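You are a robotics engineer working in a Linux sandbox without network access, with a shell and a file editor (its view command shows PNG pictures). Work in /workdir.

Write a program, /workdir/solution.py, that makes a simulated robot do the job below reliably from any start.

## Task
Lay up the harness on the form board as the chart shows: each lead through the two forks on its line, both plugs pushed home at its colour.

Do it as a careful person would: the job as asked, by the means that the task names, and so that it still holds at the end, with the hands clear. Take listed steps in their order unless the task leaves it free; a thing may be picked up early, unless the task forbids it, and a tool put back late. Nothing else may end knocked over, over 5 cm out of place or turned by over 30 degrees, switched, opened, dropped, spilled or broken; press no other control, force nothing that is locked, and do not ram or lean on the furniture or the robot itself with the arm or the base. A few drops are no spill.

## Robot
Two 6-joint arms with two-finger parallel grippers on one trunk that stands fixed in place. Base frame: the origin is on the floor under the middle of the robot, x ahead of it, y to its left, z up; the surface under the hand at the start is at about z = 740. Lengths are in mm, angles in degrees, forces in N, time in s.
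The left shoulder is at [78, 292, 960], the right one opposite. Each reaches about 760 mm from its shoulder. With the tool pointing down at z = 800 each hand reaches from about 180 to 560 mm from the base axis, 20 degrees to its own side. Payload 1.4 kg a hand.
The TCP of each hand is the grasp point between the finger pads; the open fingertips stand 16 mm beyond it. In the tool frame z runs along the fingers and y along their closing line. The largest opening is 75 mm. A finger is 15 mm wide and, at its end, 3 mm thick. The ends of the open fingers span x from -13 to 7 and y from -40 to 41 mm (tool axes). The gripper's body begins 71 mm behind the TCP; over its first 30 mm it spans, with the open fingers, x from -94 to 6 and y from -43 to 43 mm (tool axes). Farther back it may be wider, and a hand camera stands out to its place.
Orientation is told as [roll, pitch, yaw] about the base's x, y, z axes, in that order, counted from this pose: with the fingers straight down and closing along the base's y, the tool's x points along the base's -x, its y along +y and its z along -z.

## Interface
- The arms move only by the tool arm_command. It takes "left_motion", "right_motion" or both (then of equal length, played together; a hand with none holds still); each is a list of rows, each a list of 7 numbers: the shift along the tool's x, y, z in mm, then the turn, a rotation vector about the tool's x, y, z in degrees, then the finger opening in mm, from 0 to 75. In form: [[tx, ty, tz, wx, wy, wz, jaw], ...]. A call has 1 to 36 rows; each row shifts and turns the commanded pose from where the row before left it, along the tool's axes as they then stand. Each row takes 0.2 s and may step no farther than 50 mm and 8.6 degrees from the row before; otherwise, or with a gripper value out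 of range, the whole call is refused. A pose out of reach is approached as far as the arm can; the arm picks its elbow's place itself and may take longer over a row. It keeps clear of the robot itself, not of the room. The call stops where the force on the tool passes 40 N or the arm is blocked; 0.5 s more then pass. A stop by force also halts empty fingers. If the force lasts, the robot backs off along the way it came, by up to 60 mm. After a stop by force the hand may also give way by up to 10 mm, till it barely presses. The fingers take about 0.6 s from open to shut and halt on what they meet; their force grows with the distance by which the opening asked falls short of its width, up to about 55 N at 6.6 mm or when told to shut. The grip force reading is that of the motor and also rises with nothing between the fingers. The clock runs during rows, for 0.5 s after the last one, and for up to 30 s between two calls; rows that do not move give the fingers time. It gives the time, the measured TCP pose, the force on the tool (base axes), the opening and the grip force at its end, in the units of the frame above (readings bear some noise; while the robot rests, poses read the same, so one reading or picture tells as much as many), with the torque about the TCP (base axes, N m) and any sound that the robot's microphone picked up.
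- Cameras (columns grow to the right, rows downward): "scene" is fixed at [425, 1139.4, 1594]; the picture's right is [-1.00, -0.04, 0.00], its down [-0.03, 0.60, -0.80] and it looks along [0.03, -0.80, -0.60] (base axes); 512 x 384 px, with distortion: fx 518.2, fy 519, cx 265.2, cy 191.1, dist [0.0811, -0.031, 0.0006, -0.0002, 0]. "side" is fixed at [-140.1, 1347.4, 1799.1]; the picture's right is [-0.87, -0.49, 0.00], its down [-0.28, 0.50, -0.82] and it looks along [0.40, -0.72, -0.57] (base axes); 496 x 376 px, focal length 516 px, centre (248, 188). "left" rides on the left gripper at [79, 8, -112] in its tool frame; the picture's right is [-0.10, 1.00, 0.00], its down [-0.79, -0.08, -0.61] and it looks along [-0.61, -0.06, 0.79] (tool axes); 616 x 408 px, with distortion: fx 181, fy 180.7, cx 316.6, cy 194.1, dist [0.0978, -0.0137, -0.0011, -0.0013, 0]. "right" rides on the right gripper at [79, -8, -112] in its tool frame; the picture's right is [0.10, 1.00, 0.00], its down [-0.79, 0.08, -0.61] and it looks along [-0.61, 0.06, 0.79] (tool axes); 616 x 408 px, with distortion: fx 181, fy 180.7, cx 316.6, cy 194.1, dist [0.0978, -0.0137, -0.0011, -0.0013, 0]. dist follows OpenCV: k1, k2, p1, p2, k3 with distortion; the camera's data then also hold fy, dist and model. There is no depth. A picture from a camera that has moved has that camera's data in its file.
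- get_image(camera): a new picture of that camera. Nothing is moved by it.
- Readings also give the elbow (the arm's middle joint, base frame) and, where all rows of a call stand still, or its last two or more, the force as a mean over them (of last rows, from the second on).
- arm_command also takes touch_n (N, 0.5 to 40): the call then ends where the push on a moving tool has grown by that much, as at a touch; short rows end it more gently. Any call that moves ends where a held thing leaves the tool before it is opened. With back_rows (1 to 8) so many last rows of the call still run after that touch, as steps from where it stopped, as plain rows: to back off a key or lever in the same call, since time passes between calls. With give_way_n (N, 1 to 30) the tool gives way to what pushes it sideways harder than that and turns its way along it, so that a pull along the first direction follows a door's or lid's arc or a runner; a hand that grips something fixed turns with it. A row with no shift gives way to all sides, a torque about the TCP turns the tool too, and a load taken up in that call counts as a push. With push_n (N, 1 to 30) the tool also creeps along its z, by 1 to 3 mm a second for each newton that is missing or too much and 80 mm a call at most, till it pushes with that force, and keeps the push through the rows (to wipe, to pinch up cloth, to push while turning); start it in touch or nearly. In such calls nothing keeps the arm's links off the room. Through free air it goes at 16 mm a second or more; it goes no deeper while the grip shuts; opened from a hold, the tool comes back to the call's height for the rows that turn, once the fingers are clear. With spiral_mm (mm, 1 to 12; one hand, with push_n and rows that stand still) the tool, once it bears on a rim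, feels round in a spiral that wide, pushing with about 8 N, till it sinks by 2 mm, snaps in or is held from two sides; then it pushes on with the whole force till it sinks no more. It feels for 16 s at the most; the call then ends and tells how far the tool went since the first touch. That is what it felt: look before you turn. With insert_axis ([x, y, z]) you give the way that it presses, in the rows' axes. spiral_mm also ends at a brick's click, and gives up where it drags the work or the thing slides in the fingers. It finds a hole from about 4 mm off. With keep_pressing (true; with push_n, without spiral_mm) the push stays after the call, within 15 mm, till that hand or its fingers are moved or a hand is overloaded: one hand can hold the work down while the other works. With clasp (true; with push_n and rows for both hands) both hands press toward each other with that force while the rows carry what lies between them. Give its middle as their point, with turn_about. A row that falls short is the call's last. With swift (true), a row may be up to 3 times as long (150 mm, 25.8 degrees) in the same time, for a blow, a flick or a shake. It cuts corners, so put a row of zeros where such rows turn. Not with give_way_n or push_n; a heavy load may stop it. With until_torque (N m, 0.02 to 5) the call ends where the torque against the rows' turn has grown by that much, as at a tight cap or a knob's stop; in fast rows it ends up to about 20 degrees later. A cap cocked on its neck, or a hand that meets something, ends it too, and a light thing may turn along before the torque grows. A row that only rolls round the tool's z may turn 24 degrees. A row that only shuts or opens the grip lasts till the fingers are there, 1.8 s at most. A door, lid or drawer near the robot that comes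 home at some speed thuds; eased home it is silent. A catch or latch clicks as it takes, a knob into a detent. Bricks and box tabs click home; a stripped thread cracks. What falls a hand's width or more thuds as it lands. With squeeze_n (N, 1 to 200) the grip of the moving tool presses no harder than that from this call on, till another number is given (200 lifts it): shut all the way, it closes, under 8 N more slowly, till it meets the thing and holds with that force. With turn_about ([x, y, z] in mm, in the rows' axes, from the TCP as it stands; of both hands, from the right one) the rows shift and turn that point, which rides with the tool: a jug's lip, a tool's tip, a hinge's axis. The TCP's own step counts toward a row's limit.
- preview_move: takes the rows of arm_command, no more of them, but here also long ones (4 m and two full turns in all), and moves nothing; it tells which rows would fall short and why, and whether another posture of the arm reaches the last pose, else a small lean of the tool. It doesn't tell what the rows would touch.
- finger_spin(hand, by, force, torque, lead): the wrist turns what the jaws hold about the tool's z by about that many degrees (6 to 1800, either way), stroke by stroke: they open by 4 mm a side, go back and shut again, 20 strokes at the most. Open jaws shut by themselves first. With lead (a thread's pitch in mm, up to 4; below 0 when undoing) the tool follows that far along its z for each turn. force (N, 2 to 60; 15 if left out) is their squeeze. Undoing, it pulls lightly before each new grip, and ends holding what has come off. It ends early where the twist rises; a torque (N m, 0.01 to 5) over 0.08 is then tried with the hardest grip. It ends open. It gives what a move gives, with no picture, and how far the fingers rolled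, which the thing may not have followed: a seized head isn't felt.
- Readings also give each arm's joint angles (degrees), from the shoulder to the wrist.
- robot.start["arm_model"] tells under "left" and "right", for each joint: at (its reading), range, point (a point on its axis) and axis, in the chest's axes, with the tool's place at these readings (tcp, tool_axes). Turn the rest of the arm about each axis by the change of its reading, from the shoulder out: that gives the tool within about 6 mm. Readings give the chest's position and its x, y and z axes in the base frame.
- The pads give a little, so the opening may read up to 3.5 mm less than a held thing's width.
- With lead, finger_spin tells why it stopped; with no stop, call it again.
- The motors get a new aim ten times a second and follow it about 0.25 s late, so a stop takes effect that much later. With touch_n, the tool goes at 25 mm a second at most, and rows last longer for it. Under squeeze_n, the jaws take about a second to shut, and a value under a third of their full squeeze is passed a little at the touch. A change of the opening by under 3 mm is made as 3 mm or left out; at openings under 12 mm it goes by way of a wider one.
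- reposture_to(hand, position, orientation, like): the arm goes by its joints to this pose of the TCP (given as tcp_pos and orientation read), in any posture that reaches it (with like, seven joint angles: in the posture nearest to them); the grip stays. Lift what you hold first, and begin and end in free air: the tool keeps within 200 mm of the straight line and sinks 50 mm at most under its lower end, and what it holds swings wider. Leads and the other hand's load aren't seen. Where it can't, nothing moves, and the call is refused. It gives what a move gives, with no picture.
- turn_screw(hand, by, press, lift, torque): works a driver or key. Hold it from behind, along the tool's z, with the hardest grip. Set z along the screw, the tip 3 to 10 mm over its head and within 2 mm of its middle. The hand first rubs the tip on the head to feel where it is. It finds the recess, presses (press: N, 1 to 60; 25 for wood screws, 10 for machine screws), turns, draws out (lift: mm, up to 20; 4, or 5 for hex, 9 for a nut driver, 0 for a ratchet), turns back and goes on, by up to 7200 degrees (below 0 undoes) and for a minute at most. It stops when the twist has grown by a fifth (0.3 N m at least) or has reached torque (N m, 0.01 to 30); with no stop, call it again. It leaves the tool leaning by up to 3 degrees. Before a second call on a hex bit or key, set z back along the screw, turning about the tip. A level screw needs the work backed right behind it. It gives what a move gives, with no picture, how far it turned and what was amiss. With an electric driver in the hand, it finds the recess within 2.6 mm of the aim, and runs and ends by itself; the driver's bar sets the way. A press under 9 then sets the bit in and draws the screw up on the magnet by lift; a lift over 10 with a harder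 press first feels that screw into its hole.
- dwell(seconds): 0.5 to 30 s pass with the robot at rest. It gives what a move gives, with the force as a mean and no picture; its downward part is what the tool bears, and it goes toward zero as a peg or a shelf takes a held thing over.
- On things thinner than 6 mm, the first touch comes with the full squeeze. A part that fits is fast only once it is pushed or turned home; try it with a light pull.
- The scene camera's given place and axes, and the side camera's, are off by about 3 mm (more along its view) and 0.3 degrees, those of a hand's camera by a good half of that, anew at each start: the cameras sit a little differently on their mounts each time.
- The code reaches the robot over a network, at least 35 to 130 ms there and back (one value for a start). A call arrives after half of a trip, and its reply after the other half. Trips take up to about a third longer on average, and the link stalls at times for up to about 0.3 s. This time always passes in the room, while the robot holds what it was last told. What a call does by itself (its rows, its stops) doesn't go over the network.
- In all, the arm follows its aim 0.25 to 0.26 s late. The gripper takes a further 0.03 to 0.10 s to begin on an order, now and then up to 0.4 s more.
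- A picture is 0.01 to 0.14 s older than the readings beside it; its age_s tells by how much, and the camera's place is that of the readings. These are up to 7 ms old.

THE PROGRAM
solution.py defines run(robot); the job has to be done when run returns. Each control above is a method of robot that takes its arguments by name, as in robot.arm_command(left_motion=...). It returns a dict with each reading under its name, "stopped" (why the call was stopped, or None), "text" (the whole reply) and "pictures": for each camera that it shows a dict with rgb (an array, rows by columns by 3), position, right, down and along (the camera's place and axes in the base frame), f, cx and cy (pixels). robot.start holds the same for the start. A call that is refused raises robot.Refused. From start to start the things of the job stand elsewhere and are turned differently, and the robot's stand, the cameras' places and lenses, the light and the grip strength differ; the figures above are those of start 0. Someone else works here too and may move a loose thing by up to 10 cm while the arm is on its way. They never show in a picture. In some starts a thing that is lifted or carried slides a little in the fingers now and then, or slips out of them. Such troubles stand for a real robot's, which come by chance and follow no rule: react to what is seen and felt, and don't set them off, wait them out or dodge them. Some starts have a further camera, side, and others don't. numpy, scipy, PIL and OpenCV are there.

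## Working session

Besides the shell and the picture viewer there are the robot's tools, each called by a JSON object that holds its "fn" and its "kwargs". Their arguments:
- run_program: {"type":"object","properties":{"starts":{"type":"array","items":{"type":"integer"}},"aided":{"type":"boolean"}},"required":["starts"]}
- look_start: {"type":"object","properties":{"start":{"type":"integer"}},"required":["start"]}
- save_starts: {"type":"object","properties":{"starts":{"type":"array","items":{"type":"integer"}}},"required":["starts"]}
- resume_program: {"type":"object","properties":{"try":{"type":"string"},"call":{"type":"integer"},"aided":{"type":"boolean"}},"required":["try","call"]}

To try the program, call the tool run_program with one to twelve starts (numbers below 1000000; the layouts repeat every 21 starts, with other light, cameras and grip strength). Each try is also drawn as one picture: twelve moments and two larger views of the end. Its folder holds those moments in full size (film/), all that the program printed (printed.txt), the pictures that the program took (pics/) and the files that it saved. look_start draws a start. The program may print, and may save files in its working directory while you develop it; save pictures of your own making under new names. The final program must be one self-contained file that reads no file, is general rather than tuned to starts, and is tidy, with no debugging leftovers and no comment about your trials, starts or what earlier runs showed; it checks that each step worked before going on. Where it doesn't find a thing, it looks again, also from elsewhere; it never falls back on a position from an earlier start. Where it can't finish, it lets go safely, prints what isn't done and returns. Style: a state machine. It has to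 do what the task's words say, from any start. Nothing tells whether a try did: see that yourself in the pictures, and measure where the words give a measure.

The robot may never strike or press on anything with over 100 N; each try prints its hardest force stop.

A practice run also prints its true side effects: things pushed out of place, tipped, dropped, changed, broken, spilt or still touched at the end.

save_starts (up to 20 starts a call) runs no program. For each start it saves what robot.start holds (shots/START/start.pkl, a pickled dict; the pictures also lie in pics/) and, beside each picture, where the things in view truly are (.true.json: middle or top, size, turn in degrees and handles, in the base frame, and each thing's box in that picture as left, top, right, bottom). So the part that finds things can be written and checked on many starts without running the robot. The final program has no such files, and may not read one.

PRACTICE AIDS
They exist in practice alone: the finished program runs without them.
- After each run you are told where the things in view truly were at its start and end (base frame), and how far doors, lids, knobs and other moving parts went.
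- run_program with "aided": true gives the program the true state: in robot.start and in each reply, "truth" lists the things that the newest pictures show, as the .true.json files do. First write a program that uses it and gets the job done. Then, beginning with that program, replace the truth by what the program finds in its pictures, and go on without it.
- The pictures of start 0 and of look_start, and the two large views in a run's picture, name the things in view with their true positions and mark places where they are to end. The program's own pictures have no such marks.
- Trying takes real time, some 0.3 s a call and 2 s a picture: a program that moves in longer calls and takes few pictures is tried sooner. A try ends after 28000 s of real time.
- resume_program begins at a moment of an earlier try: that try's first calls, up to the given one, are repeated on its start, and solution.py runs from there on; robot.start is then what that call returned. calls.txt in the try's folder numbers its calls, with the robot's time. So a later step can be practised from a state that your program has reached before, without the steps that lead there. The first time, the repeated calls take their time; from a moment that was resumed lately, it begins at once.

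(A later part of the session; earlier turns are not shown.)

View /workdir/tmp/m.png

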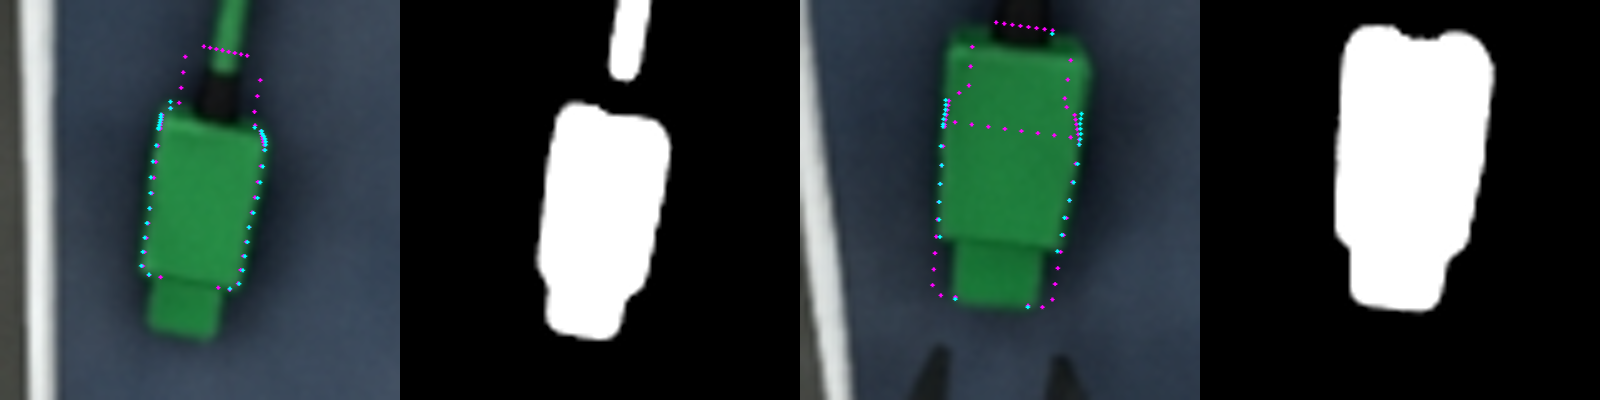

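```bash
cd /workdir && ls src dev && wc -l src/* && cat dev/mk.sh && cat src/a_*.py src/b_*.py
```

```text
dev:
an1.py
an2.py
avg.py
ba.py
ba2.py
bench.py
calls.py
catch.py
caught.py
chartov.py
chartov2.py
chartx.py
cmd.py
common.py
cross.py
cross2.py
cross3.py
cross4.py
dbg_sight.py
e10.py
e11.py
e12.py
e13.py
e14.py
e2.py
e20.py
e21.py
e22.py
e23.py
e24.py
e25.py
e26.py
e27.py
e28.py
e29.py
e3.py
e30.py
e31.py
e32.py
e33.py
e4.py
e5.py
e6.py
e7.py
e8.py
e9.py
exp.py
fk.py
flip.py
grips.py
head.py
head2.py
ims.py
ins.py
ins2.py
jl.py
jq.py
kin.py
kin0.py
lay.py
lib.py
main.py
mk.sh
mont.py
mosaic.py
moved.py
outl.py
ov.py
pk.py
pk2.py
pk3.py
pk4.py
pk5.py
plugdim.py
pov.py
pre.py
press.py
prof.py
qerr.py
rake_old.txt
ray.py
reach.py
reach2.py
refit.py
refit2.py
rel.py
rel2.py
resid.py
resight.py
seat.py
sh.py
shots
show.py
stops.py
tfind.py
tr.py
trace.py
tt.py
util.py
vp.py

src:
a_geom.py
b_board.py
c_view.py
d_arm.py
e_plan.py
f_find.py
g_end.py
h_job.py
  131 src/a_geom.py
   57 src/b_board.py
  272 src/c_view.py
  301 src/d_arm.py
  110 src/e_plan.py
  179 src/f_find.py
  266 src/g_end.py
  340 src/h_job.py
 1656 total
#!/bin/bash
cd /workdir; cat src/[a-z]*.py dev/trace.py "$@" > solution.py; python3 -m py_compile solution.py
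import contextlib
import itertools

import cv2
import numpy as np
from scipy.spatial.transform import Rotation

# ---------------------------------------------------------------- poses (4 x 4, mm and degrees)

X, Y, Z = np.eye(3)
DOWN = np.diag([-1.0, 1.0, -1.0])


def turn(vector):
    """Rotation matrix of a rotation vector in degrees."""
    return cv2.Rodrigues(np.radians(np.asarray(vector, float)))[0]


def turn_of(matrix):
    return np.degrees(Rotation.from_matrix(matrix).as_rotvec())


def pose(position=(0, 0, 0), rotation=np.eye(3)):
    out = np.eye(4)
    out[:3, :3], out[:3, 3] = rotation, position
    return out


def inv(t):
    return pose(-t[:3, :3].T @ t[:3, 3], t[:3, :3].T)


def apply(t, points):
    return np.asarray(points, float) @ t[:3, :3].T + t[:3, 3]


def shifted(t, shift):
    return pose(t[:3, 3] + shift, t[:3, :3])


def nudged(t, step):
    """The pose shifted by step[:3] and turned about its own origin by step[3:], in outer axes."""
    return pose(t[:3, 3] + step[:3], turn(step[3:]) @ t[:3, :3])


def step_between(a, b):
    """The step that nudges a to b."""
    return np.r_[b[:3, 3] - a[:3, 3], turn_of(b[:3, :3] @ a[:3, :3].T)]


def norm(v):
    return np.linalg.norm(v, axis=-1)


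def unit(v):
    v = np.asarray(v, float)
    return v / np.maximum(norm(v), 1e-9)[..., None]


def ray_hits_boxes(origins, directions, boxes, reach=np.inf):
    """Whether each ray meets one of the axis-parallel boxes (n, 2, 3) within reach times its direction."""
    d = np.where(np.abs(directions) < 1e-9, 1e-9, directions)[:, None]
    o = np.broadcast_to(origins, directions.shape)[:, None]
    t0, t1 = (boxes[None, :, 0] - o) / d, (boxes[None, :, 1] - o) / d
    enter, leave = np.minimum(t0, t1).max(2), np.maximum(t0, t1).min(2)
    return ((leave > np.maximum(enter, 0)) & (enter < reach)).any(1)


# ---------------------------------------------------------------- the arms' kinematics

JOINT_RANGE = np.array([[-148, 173], [-88, 118], [2, 175], [-88, 88], [2, 178], [-118, 118]], float)
SHOULDER_OUT, UPPER_ARM, FOREARM, WRIST = 20.0, 264.0, np.array([245.0, 0, 60.0]), 74.0
HAND = np.array([-44.0, 0, -166.3])
FOREARM_LENGTH = float(norm(FOREARM))
FOREARM_ANGLE = float(np.degrees(np.arctan2(FOREARM[2], FOREARM[0])))
FULL_STRETCH = UPPER_ARM + FOREARM_LENGTH
FINGERTIP, FINGER_EDGE, WIDEST = 16.0, 5.5, 75.0


class Chain:
    """Forward and inverse kinematics of one arm."""

    def __init__(self, base, mirror):
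        self.base, self.mirror = np.asarray(base, float), mirror

    def frames(self, q):
        """Points and axes of the six joints, and the tool's pose."""
        m = self.mirror
        axes = (m * Z, Y, Y, Y, -m * X, -m * Z)
        links = (SHOULDER_OUT * X, UPPER_ARM * Z, FOREARM, -WRIST * Z, 0 * Z, HAND)
        p, r, points, directions = self.base, np.eye(3), [], []
        for axis, angle, link in zip(axes, q - np.array([0, 0, 90, 90, 90, 0]), links):
            points.append(p)
            directions.append(r @ axis)
            r = r @ turn(axis * angle)
            p = p + r @ link
        return np.array(points), np.array(directions), pose(p, r @ DOWN)

    def forward(self, q):
        return self.frames(q)[2]

    def jacobian(self, q, point=None):
        """Motion of a point on the tool (mm) and the tool's turn (degrees) for a degree of each joint."""
        points, axes, tool = self.frames(q)
        point = tool[:3, 3] if point is None else point
        return np.hstack([np.radians(np.cross(axes, point - points)), axes]).T

    def solve(self, tool):
        """Joint angles for a pose, and how far the wrist stands from the shoulder."""
        r = tool[:3, :3] @ DOWN
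        wrist = tool[:3, 3] - r @ HAND - self.base
        heading = np.degrees(np.arctan2(wrist[1], wrist[0]))
        back = turn(-heading * Z)
        m = back @ r
        pitch, side, roll = np.degrees([np.arctan2(m[0, 2], m[2, 2]), -np.arcsin(np.clip(m[1, 2], -1, 1)),
                                        np.arctan2(m[1, 0], m[1, 1])])
        w = back @ wrist + turn(pitch * Y) @ (WRIST * Z) - SHOULDER_OUT * X
        stretch = np.hypot(w[0], w[2])
        cosine = (stretch ** 2 - UPPER_ARM ** 2 - FOREARM_LENGTH ** 2) / (2 * UPPER_ARM * FOREARM_LENGTH)
        bend = np.arccos(np.clip(cosine, -1, 1))
        lead = np.arctan2(FOREARM_LENGTH * np.sin(bend), UPPER_ARM + FOREARM_LENGTH * np.cos(bend))
        q2, q3 = np.degrees(np.arctan2(w[0], w[2]) - lead), np.degrees(bend) + FOREARM_ANGLE
        return np.array([self.mirror * heading, q2, q3, pitch + 180 - q2 - q3,
                         90 - self.mirror * side, -self.mirror * roll]), stretch

    def margin(self, tool):
        """How well a pose lies in reach: the least travel that a joint, or the stretched arm, has to spare."""
        q, stretch = self.solve(tool)
        return min((FULL_STRETCH - stretch) / 2.5, np.min(q - JOINT_RANGE[:, 0]), np.min(JOINT_RANGE[:, 1] - q))


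# ---------------------------------------------------------------- the form board and the plugs
# Board frame: origin in the middle of the board's top, y along it towards the socket strip.

COLOURS = ("red", "green", "blue", "yellow")
BOARD_HALF = np.array([104.8, 329.6])
BOARD_THICKNESS = 12.0
HOUSING_HEIGHT, HOUSING_DEPTH, HOUSING_HALF_WIDTH, STRIP_HALF_WIDTH = 38.0, 34.0, 20.0, 88.0
HOLE_HEIGHT, HOLE_HALF = 20.0, (7.3, 4.7)
FORKS = np.array([[0.0, 120.0], [40.0, -20.0], [-40.0, -20.0]])
# For each line: its socket in the strip, its second fork, its single socket, and its offset in the forks.
LINES = {"red": ((22, 269.8), 1, (78, -170.2), 5.0), "blue": ((-66, 269.8), 1, (28, -280.2), 1.6),
         "yellow": ((66, 269.8), 2, (-26, -260.2), -1.7), "green": ((-22, 269.8), 2, (-78, -150.2), -5.3)}
HOUSINGS = np.array([[(-STRIP_HALF_WIDTH, 269.8, 0), (STRIP_HALF_WIDTH, 269.8 + HOUSING_DEPTH, HOUSING_HEIGHT)]]
                    + [[(x - HOUSING_HALF_WIDTH, y - HOUSING_DEPTH, 0), (x + HOUSING_HALF_WIDTH, y, HOUSING_HEIGHT)]
                       for _, _, (x, y), _ in LINES.values()])

# Plug frame: origin in the middle of the body, y towards the nose, z through the broad face.
BODY_HALF, NOSE_LENGTH = np.array([10.0, 14.0, 7.5]), 12.0
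BOOT, NOSE_TIP = -(BODY_HALF[1] + 4) * Y, (BODY_HALF[1] + NOSE_LENGTH) * Y
END_FOR_END = pose(NOSE_LENGTH / 2 * Y, turn(180 * Z))
# The body, the nose up to its chamfer, and the boot; and the dark face of the nose's tip.
PLUG_BOXES = np.array([[-BODY_HALF, BODY_HALF], [(-7, 14, -4.5), (7, 24.5, 4.5)], [(-4.5, -28, -4.5), (4.5, -14, 4.5)]])
BODY_ROUNDING, NOSE_ROUNDING, TIP_HALF = 1.4, 0.1, (4.0, 2.5)
# From the middle of one plug's body to the other's.
LEAD_LENGTH = {"red": 486.0, "green": 466.0, "blue": 611.0, "yellow": 591.0}


def board_marks():
    """Points on the board's lines and edges: place, way along, way to the marked side, kind, colour."""
    marks = []

    def stroke(a, b, side, kind, colour, count, margin):
        a, b = np.asarray(a, float), np.asarray(b, float)
        for t in np.linspace(margin, 1 - margin, count):
            marks.append((a + (b - a) * t, unit(b - a), side, kind, colour))

    def rectangle(middle, u, v, inward, kind, colour, counts, margin=0.2):
        for a, b, count in ((u, v, counts[0]), (-u, v, counts[0]), (v, u, counts[1]), (-v, u, counts[1])):
            stroke(middle + a - b, middle + a + b, -inward * unit(a), kind, colour, count, margin)

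    rectangle(0 * Z, BOARD_HALF[0] * X, BOARD_HALF[1] * Y, 1, "rim", "white", (60, 24), 0.02)
    for colour, (a, fork, b, offset) in LINES.items():
        line = [a, (a[0], a[1] - 36), FORKS[0] + (offset, 0), FORKS[fork] + (0.9 * offset, 0), (b[0], b[1] + 36), b]
        for i, (count, margin) in enumerate(((4, 0.15), (10, 0.22), (10, 0.18), (12, 0.15), (4, 0.15))):
            stroke([*line[i], 0], [*line[i + 1], 0], X, "line", colour, count, margin)
        for (x, y), way in ((a, 1), (b, -1)):
            rectangle(np.array([x, y + 11.2 * way, HOUSING_HEIGHT + 0.3]), 13.05 * X, 9.1 * Y, 1, "label", colour, (5, 7))
            rectangle(np.array([x, y, HOLE_HEIGHT]), HOLE_HALF[0] * X, HOLE_HALF[1] * Z, -1, "hole", "grey", (3, 3))
    for fork, angle in itertools.product(FORKS, np.arange(16) * 22.5 + 11):
        out = turn(angle * Z) @ X
        marks.append((np.r_[fork, 0.8] + 16 * out, np.cross(Z, out), out, "foot", "white"))
    return [np.array(column) for column in zip(*marks)]


MARK_POINT, MARK_ALONG, MARK_SIDE, MARK_KIND, MARK_COLOUR = board_marks()
```

```bash
cd /workdir && cat src/c_*.py src/d_*.py
```

```text
# ---------------------------------------------------------------- pictures

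def sample(image, points):
    """Bilinear values of an image at pixel positions of any shape (..., 2)."""
    flat = np.asarray(points, np.float32).reshape(-1, 2)
    count = len(flat)
    grid = np.resize(flat, (count // 1000 + 1, 1000, 2)) if count else np.zeros((1, 1, 2), np.float32)
    values = cv2.remap(image, grid, None, cv2.INTER_LINEAR, borderMode=cv2.BORDER_REPLICATE)
    return values.reshape(-1, *image.shape[2:])[:count].reshape(*np.shape(points)[:-1], *image.shape[2:])


def best_peaks(response, offsets, floor, spread):
    """For each row the strongest peak near offset 0: its offset, and whether there is one."""
    mid, before, after = response[:, 1:-1], response[:, :-2], response[:, 2:]
    worth = np.where((mid >= before) & (mid > after) & (mid > np.reshape(floor, (-1, 1))), mid, 0)
    worth = worth * np.exp(-0.5 * (offsets[1:-1] / spread) ** 2)
    i, rows = worth.argmax(1), np.arange(len(worth))
    b, m, a = before[rows, i], mid[rows, i], after[rows, i]
    fine = 0.5 * (b - a) / np.minimum(b - 2 * m + a, -1e-9)
    return offsets[i + 1] + np.clip(fine, -1, 1) * (offsets[1] - offsets[0]), worth[rows, i] > 0


def robust_step(residuals, state, centre, weights, scale):
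    """One Gauss-Newton step on residuals(state), drawn towards centre; gives the new state and its covariance."""
    r = residuals(state)
    jac = np.stack([(residuals(state + 0.01 * e) - r) / 0.01 for e in np.eye(len(state))], 1)
    w = 4 / (1 + (r / scale) ** 2) ** 2
    covariance = np.linalg.inv(jac.T @ (jac * w[:, None]) + np.diag(weights))
    return state - covariance @ (jac.T @ (w * r) + weights * (state - centre)), covariance


class View:
    """A picture with its camera. The camera's pose (x right, y down, z along) is refined against the board."""

    def __init__(self, picture, white=None):
        u, _, vt = np.linalg.svd(np.array([picture["right"], picture["down"], picture["along"]], float).T)
        self.camera = pose(picture["position"], u @ vt)
        self.focal = np.array([picture["f"], picture.get("fy", picture["f"])], float)
        self.centre = np.array([picture["cx"], picture["cy"]], float)
        self.dist = np.asarray(picture.get("dist", np.zeros(5)), float)
        rgb = np.asarray(picture["rgb"], np.float32)
        self.size = np.array(rgb.shape[1::-1])
        if white is None:
            least = rgb.min(2)
            white = np.median(rgb[least >= np.percentile(least, 97)], 0)
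        self.white = white
        self.raw, self.rgb = rgb, rgb / np.asarray(white, np.float32)
        r, g, b = self.rgb.transpose(2, 0, 1)
        self.maps = {"red": np.maximum(0, r - g - 0.25 * np.maximum(g - b, 0)) / 0.6,
                     "green": np.maximum(0, g - r - 0.4 * np.maximum(b - g, 0)) / 0.35,
                     "blue": np.maximum(0, b - g - 0.08) / 0.4,
                     "yellow": np.maximum(0, np.minimum(r, g) - b) / 0.65,
                     "white": self.rgb.min(2), "grey": self.rgb.mean(2)}
        self.blocked, self.fingers = np.zeros(rgb.shape[:2], bool), np.zeros(rgb.shape[:2], np.float32)
        self.purities = {}

    def purity(self, colour):
        """From 0 to 1, how surely each pixel has a lead's colour, be it lit or shaded."""
        if colour not in self.purities:
            r, g, b = self.rgb.transpose(2, 0, 1)
            lead, low, high = {"red": (r - np.maximum(g, b) - 2 * np.maximum(g - b - 0.05, 0), 0.2, 0.45),
                               "green": (g - np.maximum(r, b), 0.1, 0.3),
                               "blue": (b - np.maximum(r, g), 0.27, 0.42),
                               "yellow": (np.minimum(r, g) - b - np.abs(r - 1.1 * g), 0.15, 0.4)}[colour]
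            self.purities[colour] = np.clip((lead / (self.rgb.max(2) + 0.06) - low) / (high - low), 0, 1)
        return self.purities[colour]

    def project(self, points, camera=None):
        camera = self.camera if camera is None else camera
        q = (np.asarray(points, float) - camera[:3, 3]) @ camera[:3, :3]
        depth = np.maximum(q[..., 2], 1e-3)
        x, y = np.clip(q[..., 0] / depth, -3, 3), np.clip(q[..., 1] / depth, -3, 3)
        k1, k2, p1, p2, k3 = self.dist
        r2 = x * x + y * y
        radial = 1 + r2 * (k1 + r2 * (k2 + r2 * k3))
        uv = np.stack([x * radial + 2 * p1 * x * y + p2 * (r2 + 2 * x * x),
                       y * radial + p1 * (r2 + 2 * y * y) + 2 * p2 * x * y], -1) * self.focal + self.centre
        corner = np.sum((self.size / 2 / self.focal) ** 2)
        return np.where(((q[..., 2] < 5) | (r2 > 1.2 * corner))[..., None], -1e3, uv)

    def rays(self, pixels):
        matrix = np.array([[self.focal[0], 0, self.centre[0]], [0, self.focal[1], self.centre[1]], [0, 0, 1]])
        xy = cv2.undistortPoints(np.asarray(pixels, float).reshape(-1, 1, 2), matrix, self.dist)[:, 0]
        return np.c_[xy, np.ones(len(xy))] @ self.camera[:3, :3].T

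    def open_at(self, pixels, border=3):
        """Whether pixels lie in the picture and clear of the robot."""
        inside = np.all((pixels > border) & (pixels < self.size - 1 - border), -1)
        u, v = np.moveaxis(np.clip(np.round(pixels), 0, self.size - 1).astype(int), -1, 0)
        return inside & ~self.blocked[v, u]

    def block_gripper(self):
        """Marks the hand's own dark fingers and body in a hand camera's picture."""
        zone = np.zeros(self.blocked.shape, np.uint8)
        outline = np.array([(-62, -32), (62, -32), (168, 70), (100, 215), (-100, 215), (-168, 70)])
        cv2.fillPoly(zone, [np.round(outline * self.focal / 181 + self.centre).astype(np.int32)], 1)
        smooth = cv2.blur(self.rgb, (3, 3))
        dark = (smooth.max(2) < 0.36) & (np.ptp(smooth, axis=2) < 0.06)
        self.fingers = cv2.morphologyEx(zone & dark, cv2.MORPH_OPEN, np.ones((3, 3), np.uint8)).astype(np.float32)
        self.blocked = cv2.dilate(self.fingers.astype(np.uint8), np.ones((5, 5), np.uint8)) > 0

    # ---- the board

    def match_board(self, camera, span):
        """Looks across each visible mark for its line or edge. The camera is given in the board's frame."""
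        uv = self.project(MARK_POINT, camera)
        along = unit(self.project(MARK_POINT + MARK_ALONG, camera) - uv)
        normal = along[:, ::-1] * (-1, 1)
        scale = np.sum((self.project(MARK_POINT + MARK_SIDE, camera) - uv) * normal, 1)
        normal, scale = normal * np.sign(scale)[:, None], np.abs(scale)
        sight = camera[:3, 3] - MARK_POINT
        use = self.open_at(uv) & (scale > 0.12) & (scale < 20)
        use &= ~ray_hits_boxes(MARK_POINT, sight, HOUSINGS + [[1.0], [-1.0]], 1)
        use &= ~((MARK_KIND == "hole") & ((sight[:, 1] * MARK_POINT[:, 1] > 0) | (scale < 0.7)))
        use &= ~((MARK_KIND == "foot") & (scale < 0.6))
        index = np.flatnonzero(use)
        offsets = np.arange(-span - 4, span + 4.01, 0.5)
        points = uv[index, None] + offsets[:, None] * normal[index, None]
        profiles = np.zeros(points.shape[:2], np.float32)
        for colour in set(MARK_COLOUR[index]):
            rows = MARK_COLOUR[index] == colour
            profiles[rows] = sample(self.maps[colour], points[rows])
        is_line = MARK_KIND[index] == "line"
        inner = offsets[7:-7]
        sigma = np.where(is_line, np.clip(1.3 * scale[index], 0.75, 3), 1.0)[:, None, None]
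        s = (offsets[None, None] - inner[None, :, None]) / sigma
        kernel = np.where(is_line[:, None, None], 0.2 * (1 - s * s), 0.5 * s) * np.exp(-0.5 * s * s) / sigma
        response = np.einsum("nij,nj->ni", kernel - kernel.mean(2, keepdims=True), profiles)
        floor = np.where(is_line, 0.035, np.where(np.isin(MARK_KIND[index], ("hole", "foot")), 0.1, 0.22))
        found, ok = best_peaks(response, inner, floor, 0.8 * span)
        return index[ok], (uv[index] + found[:, None] * normal[index])[ok], normal[index][ok], len(index)

    def coarse_turn(self, frame, mount, extent):
        """The turn of the camera's carrier that lays the board's coloured marks best on their colours."""
        coloured = np.isin(MARK_COLOUR, COLOURS)
        points = (MARK_POINT + 3 * MARK_SIDE * (MARK_KIND == "label")[:, None])[coloured]
        layer = np.array([COLOURS.index(c) for c in MARK_COLOUR[coloured]])
        distance = np.stack([cv2.distanceTransform((self.maps[c] < 0.35).astype(np.uint8), cv2.DIST_L2, 3)
                             for c in COLOURS])
        best = np.zeros(3)
        for stride, count in ((2.0, int(np.ceil(extent / 2))), (1.0, 1)):
            near = np.exp(-0.5 * (np.minimum(distance, 99) / (2.5 * stride)) ** 2)
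            scores = []
            for cell in itertools.product(range(-count, count + 1), repeat=3):
                angles = best + stride * np.array(cell)
                uv = self.project(points, nudged(frame, np.r_[0, 0, 0, angles]) @ mount)
                seen = self.open_at(uv, 0)
                u, v = np.round(uv[seen]).astype(int).T
                scores.append((near[layer[seen], v, u].sum() + 0.5 * np.sum(~seen) - 0.05 * angles @ angles, *angles))
            best = np.array(max(scores)[1:])
        return best

    def fit_board(self, frame, mount, spread, start=np.zeros(6), spans=(9, 7, 5, 3, 2.5, 2.5)):
        """Refines frame (in the board's frame), which carries the camera at mount.

        Gives the step found, its covariance, and the counts of marks that fit and that should show."""
        state, weights = np.array(start, float), 1 / np.asarray(spread, float) ** 2
        covariance, fitting, shown = np.diag(1 / weights), 0, 0
        for span in spans:
            index, found, normal, shown = self.match_board(nudged(frame, state) @ mount, span)
            if len(index) < 12:
                return state, covariance, 0, shown

            def residuals(x):
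                return np.sum((self.project(MARK_POINT[index], nudged(frame, x) @ mount) - found) * normal, 1)

            for _ in range(3):
                state, covariance = robust_step(residuals, state, 0, weights, span / 2.5)
            fitting = int(np.sum(np.abs(residuals(state)) < 0.7))
        return state, covariance, fitting, shown

    # ---- plugs

    def plug_edges(self, plug, board):
        """Points (plug frame) on the plug's visible edges, their pixels, normals there, and which are creases.

        A normal points out of the outline, or across a crease towards the shaded face."""
        eye, up = apply(inv(plug), self.camera[:3, 3]), plug[2, :3]
        tip = NOSE_TIP + TIP_HALF[1] * np.sign(eye[2]) * Z
        edges = [(tip + t * X, X, Y, 0 * Y, 0, True) for t in np.linspace(-TIP_HALF[0], TIP_HALF[0], 8)]
        for (low, high), rounding, ways in zip(PLUG_BOXES, (BODY_ROUNDING, NOSE_ROUNDING), ((0, 1, 2), (1,))):
            middle, half = (low + high) / 2, (high - low) / 2
            for k, si, sj in itertools.product(ways, (-1, 1), (-1, 1)):
                ni, nj, way = si * np.eye(3)[k - 1], sj * np.eye(3)[k - 2], np.eye(3)[k]
                edge = middle + (ni + nj) * half
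                facings = np.array([ni, nj]) @ unit(eye - edge)
                inner = facings.min() > 0.2 and abs((ni - nj) @ up) > 0.5
                if inner or facings[0] * facings[1] < 0:
                    outward = (ni - nj) * np.sign((nj - ni) @ up) if inner else ni + nj
                    edges += [(edge + t * way, way, outward, ni + nj, rounding, inner)
                              for t in np.linspace(1.5 - half[k], half[k] - 1.5, int(half[k] * 0.7) + 1)]
        points, along, outward, corner, rounding, crease = map(np.array, zip(*edges))
        across = unit(np.cross(along, eye - points))
        across *= np.sign(np.sum(across * outward, 1))[:, None]
        free = ~ray_hits_boxes(points + 1.5 * unit(eye - points), eye - points, PLUG_BOXES)
        for gap in (0.5, 2.0):
            free &= crease | ~ray_hits_boxes(eye, points + gap * across - eye, PLUG_BOXES)
        points = points + rounding[:, None] * np.where(crease[:, None], -0.3 * corner, across - corner)
        on_board = apply(inv(board) @ plug, points)
        free &= ~ray_hits_boxes(on_board, apply(inv(board), self.camera[:3, 3]) - on_board, HOUSINGS + [[-1.5], [1.5]], 1)
        uv = self.project(apply(plug, points))
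        normal = unit(self.project(apply(plug, points + along)) - uv)[:, ::-1] * (-1, 1)
        normal *= np.sign(np.sum((self.project(apply(plug, points + across)) - uv) * normal, 1))[:, None]
        free &= np.all((uv > 3) & (uv < self.size - 4), 1)
        for side in (-1.5, 1.5):
            free &= sample(self.fingers, uv + side * normal) < 0.5 + (side > 0)
        return points[free], uv[free], normal[free], crease[free]

    def match_plug(self, plug, board, colour, span):
        """Looks across the plug's outline for the edge of its colour, and across its creases for a step of shade."""
        points, uv, normal, crease = self.plug_edges(plug, board)
        uv = uv + 0.7 * normal * ~crease[:, None]
        offsets = np.arange(-span - 3, span + 3.01, 0.5)
        lines = uv[:, None] + offsets[:, None] * normal[:, None]
        pure = sample(self.purity(colour), lines)
        s = offsets[None] - offsets[5:-5, None]
        falling = (-0.5 * s * np.exp(-0.5 * s * s)).T
        shading = np.log(sample(self.rgb, lines).max(2) + 0.1) @ (-s * np.exp(-s * s)).T
        shading *= pure @ np.abs(falling) > np.where(points[:, 1:2] < NOSE_TIP[1], 1.3, 0.7)
        response = np.where(crease[:, None], 3 * shading, pure @ falling)
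        found, ok = best_peaks(response, offsets[5:-5], 0.35, 0.8 * span)
        edge = uv + found[:, None] * normal
        close = np.arange(-2.5, 2.51, 0.25)
        for _ in range(3):
            colours = sample(self.rgb, edge[:, None] + close[:, None] * normal[:, None])
            own, other = colours[:, :3].mean(1), colours[:, -3:].mean(1)
            share = np.einsum("nij,nj->ni", colours - other[:, None], own - other) / (norm(own - other)[:, None] ** 2 + 1e-6)
            edge += (np.clip((np.clip(share, -0.1, 1.1).mean(1) - 0.5) * 5.25, -1, 1) * ~crease)[:, None] * normal
        ok &= ~crease | (span < 5)
        return points[ok], edge[ok], normal[ok], ~crease[ok], np.sum(~crease)

    def fit_plug(self, board, colour, guess, spread, pivot=np.zeros(3), spans=(8, 6, 4, 3, 2.5, 2.5)):
        """Refines a plug's pose by its edges, within spread along and about its own axes through pivot.

        Gives the pose and the share of the outline that fits."""
        def moved(x):
            return guess @ nudged(pose(pivot), x[:6]) @ pose(-pivot)

        state, weights, share = np.zeros(7), 1 / np.r_[spread, 0.6] ** 2, 0.0
        for span in spans:
            points, found, normal, outline, shown = self.match_plug(moved(state), board, colour, span)
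            if np.sum(outline) < 8:
                return guess, 0.0

            def residuals(x):
                return np.sum((self.project(apply(moved(x), points)) - found) * normal, 1) + x[6] * outline
< truncated lines 247-273 >
CAMERA_MOUNT = {"left": pose((79.2, 8.1, -112.3), turn((-28.46, -31.37, 91.75))),
                "right": pose((78.6, -8.0, -112.5), turn((-30.59, -27.72, 81.12)))}
# Where fingertips() puts the tips when a camera sits exactly on its mount.
TIPS_SEEN = np.array([6.5, 0.0, 9.0])
# N m for a radian, and the share of a joint's give that its motor doesn't read.
JOINT_STIFFNESS = np.array([73.0, 73.0, 73.0, 9.5, 9.5, 9.5])
JOINT_FLEX = np.array([0.1, 0.1, 0.1, 0.055, 0.055, 0.055])
# How far friction lets each joint trail its command, in degrees.
JOINT_PLAY = np.array([0.16, 0.75, 0.36, 0.25, 0.33, 0.25])


class PoseError:
    """Gaussian-process estimate of the step from a hand's read pose to its true one, learnt from board sightings."""

    def __init__(self, chain):
        self.chain, self.sightings, self.weights = chain, [], None

    def describe(self, read, moment):
        q = self.chain.solve(read)[0]
        jac = self.chain.jacobian(q)
        basis = np.zeros((6, 21))
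        basis[3:, :6] = 2.0 * jac[3:]
        basis[:, 6:12] = 0.3 * jac
        basis[:3, 12:15], basis[3:, 15:18] = 8.0 * np.eye(3), 0.4 * np.eye(3)
        basis[:3, 18:] = 1.5 * read[:3, :3]
        place = np.r_[read[:3, 3], 150 * read[:3, 0], 250 * read[:3, 2]]
        return basis, place, moment

    @staticmethod
    def kernel(first, second):
        (basis_a, place_a, time_a), (basis_b, place_b, time_b) = (map(np.array, zip(*s)) for s in (first, second))
        far = norm(place_a[:, None] - place_b[None])
        smooth = np.exp(-0.5 * (far / 250) ** 2)
        local = np.exp(-far / 60 - np.abs(time_a[:, None] - time_b[None]) / 12)
        return (basis_a.reshape(-1, 21) @ basis_b.reshape(-1, 21).T
                + np.kron(smooth, np.diag([4, 4, 4, 0.5, 0.5, 0.5])) + np.kron(local, np.diag([1, 1, 1, 0.1, 0.1, 0.1])))

    def add(self, read, moment, step, covariance):
        self.sightings.append((self.describe(read, moment), step, covariance))
        if len(self.sightings) > 36:
            places = np.array([s[0][1] for s in self.sightings])
            gaps = norm(places[:, None] - places[None]) + 1e6 * np.tri(len(places))
            del self.sightings[int(gaps[:-6].min(1).argmin())]
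        self.known = [s[0] for s in self.sightings]
        gram = self.kernel(self.known, self.known)
        for i, (_, _, noise) in enumerate(self.sightings):
            gram[6 * i:6 * i + 6, 6 * i:6 * i + 6] += noise + 1e-4 * np.eye(6)
        self.inverse = np.linalg.inv(gram)
        self.weights = self.inverse @ np.concatenate([s[1] for s in self.sightings])

    def predict(self, read, moment, with_spread=False):
        here = [self.describe(read, moment)]
        if self.weights is None:
            step, covariance = np.zeros(6), self.kernel(here, here)
        else:
            link = self.kernel(here, self.known)
            step = link @ self.weights
            covariance = self.kernel(here, here) - link @ self.inverse @ link.T if with_spread else None
        return (step, np.sqrt(np.abs(np.diag(covariance)))) if with_spread else step


class Arm:
    """One arm: what it reads, what it was last told, and where its tool truly is."""

    def __init__(self, side, start):
        joints = start["arm_model"][side]["point"]
        base = np.array(start["chest position"]) + [joints[0][0], joints[0][1], joints[1][2]]
        self.side, self.mount, self.outward = side, CAMERA_MOUNT[side], Y if side == "left" else -Y
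        self.chain = Chain(base, 1 if side == "right" else -1)
        self.error = PoseError(self.chain)
        self.take(start)
        self.command, self.jaw, self.adrift = self.read, WIDEST, True
        self.sag, self.sense = np.zeros(6), np.zeros(6)

    def take(self, reply):
        angles = Rotation.from_euler("xyz", reply[self.side + "_orientation"], degrees=True)
        self.read = pose(reply[self.side + "_tcp_pos"], angles.as_matrix() @ DOWN)
        self.q = np.delete(reply[self.side + "_joint angles"], 2)
        self.force = np.array(reply[self.side + "_contact_force"])  # trace
        self.width, self.time = reply[self.side + "_gripper_width"], reply["time"]

    @property
    def tool(self):
        return nudged(self.read, self.error.predict(self.read, self.time))

    def as_read(self, tool):
        """The pose that the arm reads when its tool truly stands at the given one."""
        return nudged(tool, -self.error.predict(tool, self.time))

    @property
    def aim(self):
        """The commanded joint angles."""
        return self.chain.solve(self.command)[0]

    def command_for(self, angles):
        low, high = (JOINT_RANGE + [0.7, -0.7]).T
        return self.chain.forward(np.clip(angles, np.maximum(low, [-360, -360, FOREARM_ANGLE + 12, -360, 0, -360]), high))

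    def path(self, start, goal, count):
        """Joint angles from one read pose to another: along a straight line, or directly where that is out of reach."""
        step, shares = step_between(start, goal), np.arange(1, count + 1) / count
        q0, q1 = self.chain.solve(start)[0], self.chain.solve(goal)[0]
        poses = [nudged(start, step * share) for share in shares]
        angles = [self.chain.solve(p)[0] for p in poses]
        if np.abs(np.diff([q0] + angles, axis=0)).max() < 20 and all(self.chain.margin(p) > 1 for p in poses):
            return angles
        return [q0 + (q1 - q0) * share for share in shares]

    def course(self, angles):
        """Commands that take the joints through rows of angles, each joint led by its sag and its play."""
        commands, before = [], self.q
        for q in angles:
            moving = np.abs(q - before) > 0.15
            self.sense, before = np.where(moving, np.sign(q - before), self.sense), np.where(moving, q, before)
            commands.append(self.command_for(q + self.sag + JOINT_PLAY * self.sense))
        return commands

    def yield_to(self, force, point):
        """How far the soft joints give (degrees) when a point of the tool presses with a force."""
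        lever = self.chain.jacobian(self.q, apply(self.read, point))[:3] / np.radians(1) / 1000
        return np.degrees(lever.T @ force / JOINT_STIFFNESS)

    def joint_step(self, step, point):
        """The change of the joints that moves a point of the tool by a small step; the sticky shoulder rests."""
        weights = np.array([1, 1, 1, 0.6, 0.6, 0.6])
        jac = self.chain.jacobian(self.q, apply(self.read, point)) * weights[:, None]
        return np.linalg.solve(jac.T @ jac + np.diag([0.02, 1e4, 0.05, 0.02, 0.02, 0.02]), jac.T @ (weights * step))


class Rig:
    """The robot's two arms and its cameras."""

    def __init__(self, robot):
        self.robot = robot
        self.arms = [Arm(side, robot.start) for side in ("left", "right")]
        self.board, self.snapped = None, False
        self.fixed = {name: None for name in ("scene", "side") if name in robot.start["pictures"]}

    def play(self, paths):
        """Sends each arm its list of commanded poses; tells whether all rows ran.

        After a stop, the robot goes on from where it has come to rest."""
        length = max(len(p) for p in paths.values())
        stages = [{arm: arm.command for arm in paths}]
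        for i in range(length):
            before = stages[-1]
            steps = {arm: step_between(before[arm], path[min(i, len(path) - 1)]) for arm, path in paths.items()}
            count = int(max(max(norm(s[:3]) / 48, norm(s[3:]) / 8.4) for s in steps.values())) + 1
            stages += [{arm: nudged(before[arm], steps[arm] * (k + 1) / count) for arm in paths} for k in range(count)]
        for first in range(1, len(stages), 36):
            motions = {}
            for arm in paths:
                rows = motions[arm.side + "_motion"] = []
                for stage in stages[first:first + 36]:
                    step = inv(arm.command) @ stage[arm]
                    rows.append([*step[:3, 3].tolist(), *turn_of(step[:3, :3]).tolist(), float(arm.jaw)])
                    arm.command = stage[arm]
            if not self.send(**motions):
                self.send(**{arm.side + "_motion": [[0, 0, 0, 0, 0, 0, float(arm.jaw)]] * 4 for arm in paths})
                for arm in paths:
                    arm.command, arm.sag, arm.adrift = arm.read, np.zeros(6), True
                return False
        return True

    def send(self, **motions):
        reply = self.robot.arm_command(**motions)
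        self.snapped |= "snap" in str(reply.get("heard"))
        for arm in self.arms:
            arm.take(reply)
        return not reply["stopped"] and "out of reach" not in reply["text"]

    def reposture(self, arm, angles):
        """Sends an arm by its joints to given angles. That also settles its command, which a stop leaves adrift."""
        command = arm.command_for(angles)
        orientation = Rotation.from_matrix(command[:3, :3] @ DOWN).as_euler("xyz", degrees=True)
        try:
            reply = self.robot.reposture_to(hand=arm.side, position=command[:3, 3].tolist(), orientation=orientation.tolist(),
                                            like=np.insert(angles, 2, 0).tolist())
        except self.robot.Refused as e:
            trace("refused", None, e)
            return
        arm.take(reply)
        arm.adrift = bool(reply["stopped"])
        arm.command, arm.sag = arm.read if arm.adrift else command, np.zeros(6)

    def move(self, *stages, stride=30.0, touching=False):
        """Takes the tools through stages, each a true pose for one arm or both; in free air, notes how they sag."""
        arms = [arm for arm in self.arms if any(arm in stage for stage in stages)]
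        for arm in arms:
            if arm.adrift and not touching:
                self.reposture(arm, arm.chain.solve(arm.read)[0])
        places = {arm: arm.read for arm in arms}
        angles = {arm: [arm.chain.solve(arm.read)[0]] * 2 for arm in arms}
        for stage in stages:
            goals = {**places, **{arm: arm.as_read(tool) for arm, tool in stage.items()}}
            steps = [step_between(places[arm], goals[arm]) for arm in arms]
            count = int(max(max(norm(s[:3]), 4.5 * norm(s[3:])) for s in steps) / stride) + 1
            for arm in arms:
                angles[arm] += arm.path(places[arm], goals[arm], count)
            places = goals
        paths = {}
        for arm in arms:
            rows = np.array(angles[arm] + 2 * angles[arm][-1:])
            paths[arm] = arm.course((rows[:-2] + 2 * rows[1:-1] + rows[2:]) / 4 if stride > 8 else rows[2:-1])
        done = self.play(paths)
        for arm in arms:
            if done and not touching:
                arm.sag = np.clip((arm.sag + arm.aim - arm.q - JOINT_PLAY * arm.sense) / 2, -2, 2)
                trace("settle", None, f"{arm.side} sag {arm.sag}")
        return done

    def travel(self, arm, tool):
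        """Brings an empty hand over the fittings to a pose."""
        def raised(t):
            return shifted(t, max(0, self.board[2, 3] + 100 - t[2, 3]) * Z)

        near = norm((tool - arm.tool)[:2, 3]) < 25
        stages = [{arm: tool}] if near else [{arm: raised(arm.tool)}, {arm: raised(tool)}, {arm: tool}]
        return self.move(*stages, stride=20 if near else 40)

    def shift_joints(self, arm, *changes):
        """Turns the joints by small angles in turn, taking up the play of those that change their way."""
        aim, commands = arm.aim, []
        for change in changes:
            sense = np.where(np.abs(change) > 0.07, np.sign(change), arm.sense)
            change, arm.sense = change + 0.85 * JOINT_PLAY * (sense - arm.sense), sense
            rows = max(2, int(np.abs(change).max() / 3) + 1)
            commands += [arm.command_for(aim + change * min(1, (i + 1) / rows)) for i in range(rows + 1)]
            aim = aim + change
        return self.play({arm: commands})

    def set_jaws(self, openings, rows=4):
        for arm, opening in openings.items():
            arm.jaw = opening
        return self.play({arm: [arm.command] * rows for arm in openings})

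    def picture(self, camera):
        return View(self.robot.get_image(camera=camera)["pictures"][camera])

    def overview(self, name):
        """A picture from a fixed camera, placed as the board has shown it to stand."""
        view = self.picture(name)
        if self.fixed[name] is not None:
            view.camera = self.fixed[name]
        return view

    def shoot(self, arm):
        """A picture from a hand at rest, with the pose and the time that the arm read then."""
        for _ in range(4):
            view, before = self.picture(arm.side), arm.read
            view.read = arm.read = view.camera @ inv(CAMERA_MOUNT[arm.side])
            if norm((arm.read - before)[:3, 3]) < 1.5:
                break
            trace("moving", None, (arm.read - before)[:3, 3])
        view.time = arm.time
        view.block_gripper()
        return view

    def place(self, arm, view, loaded=False):
        """Sets a hand's picture right by the board, where that shows; an unloaded arm learns its error from it."""
        step, spread = arm.error.predict(view.read, view.time, True)
        spread = 2 * spread + [1, 1, 1, 0.3, 0.3, 0.3]
        if loaded:
            flex = arm.chain.jacobian(arm.q) @ (JOINT_FLEX * (arm.q - arm.aim))
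            step, spread = step + flex, spread + 0.3 * np.abs(flex)
        frame = inv(self.board) @ nudged(view.read, step)

        def starts():
            if spread[3:].max() < 2.5:
                yield np.zeros(6)
            yield np.r_[0, 0, 0, view.coarse_turn(frame, arm.mount, np.clip(1.5 * spread[3:].max(), 2, 8))]
            yield from (np.r_[shift, 0, 0, 0] for shift in (5 * Y, -5 * Y, 5 * X, -5 * X))

        fits = []
        for start in starts():
            fits.append(view.fit_board(frame, arm.mount, spread, start))
            if fits[-1][2] > 0.7 * fits[-1][3]:
                break
        state, covariance, fitting, shown = max(fits, key=lambda fit: fit[2] - 0.3 * fit[3])
        view.placed = fitting >= 25 and fitting > 0.5 * shown
        view.doubt = np.sqrt(covariance[2, 2]) if view.placed else spread[2] / 2
        view.counts = fitting, shown  # trace
        view.tool = self.board @ nudged(frame, state) if view.placed else nudged(view.read, step)
        if view.placed and not loaded:
            arm.error.add(view.read, view.time, step_between(view.read, view.tool), covariance)
        view.camera = view.tool @ arm.mount
        return view

    def look(self, arm, loaded=False):
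        return self.place(arm, self.shoot(arm), loaded)

    def park(self, *arms):
        """Takes empty hands out of the way, each to its own side."""
        for arm in arms:
            tool = pose(np.array([400, 0, 930]) + 300 * arm.outward, turn(-90 * arm.outward[1] * Z) @ DOWN)
            if not (self.travel(arm, tool) or self.travel(arm, tool)):
                self.reposture(arm, arm.chain.solve(tool)[0])
```

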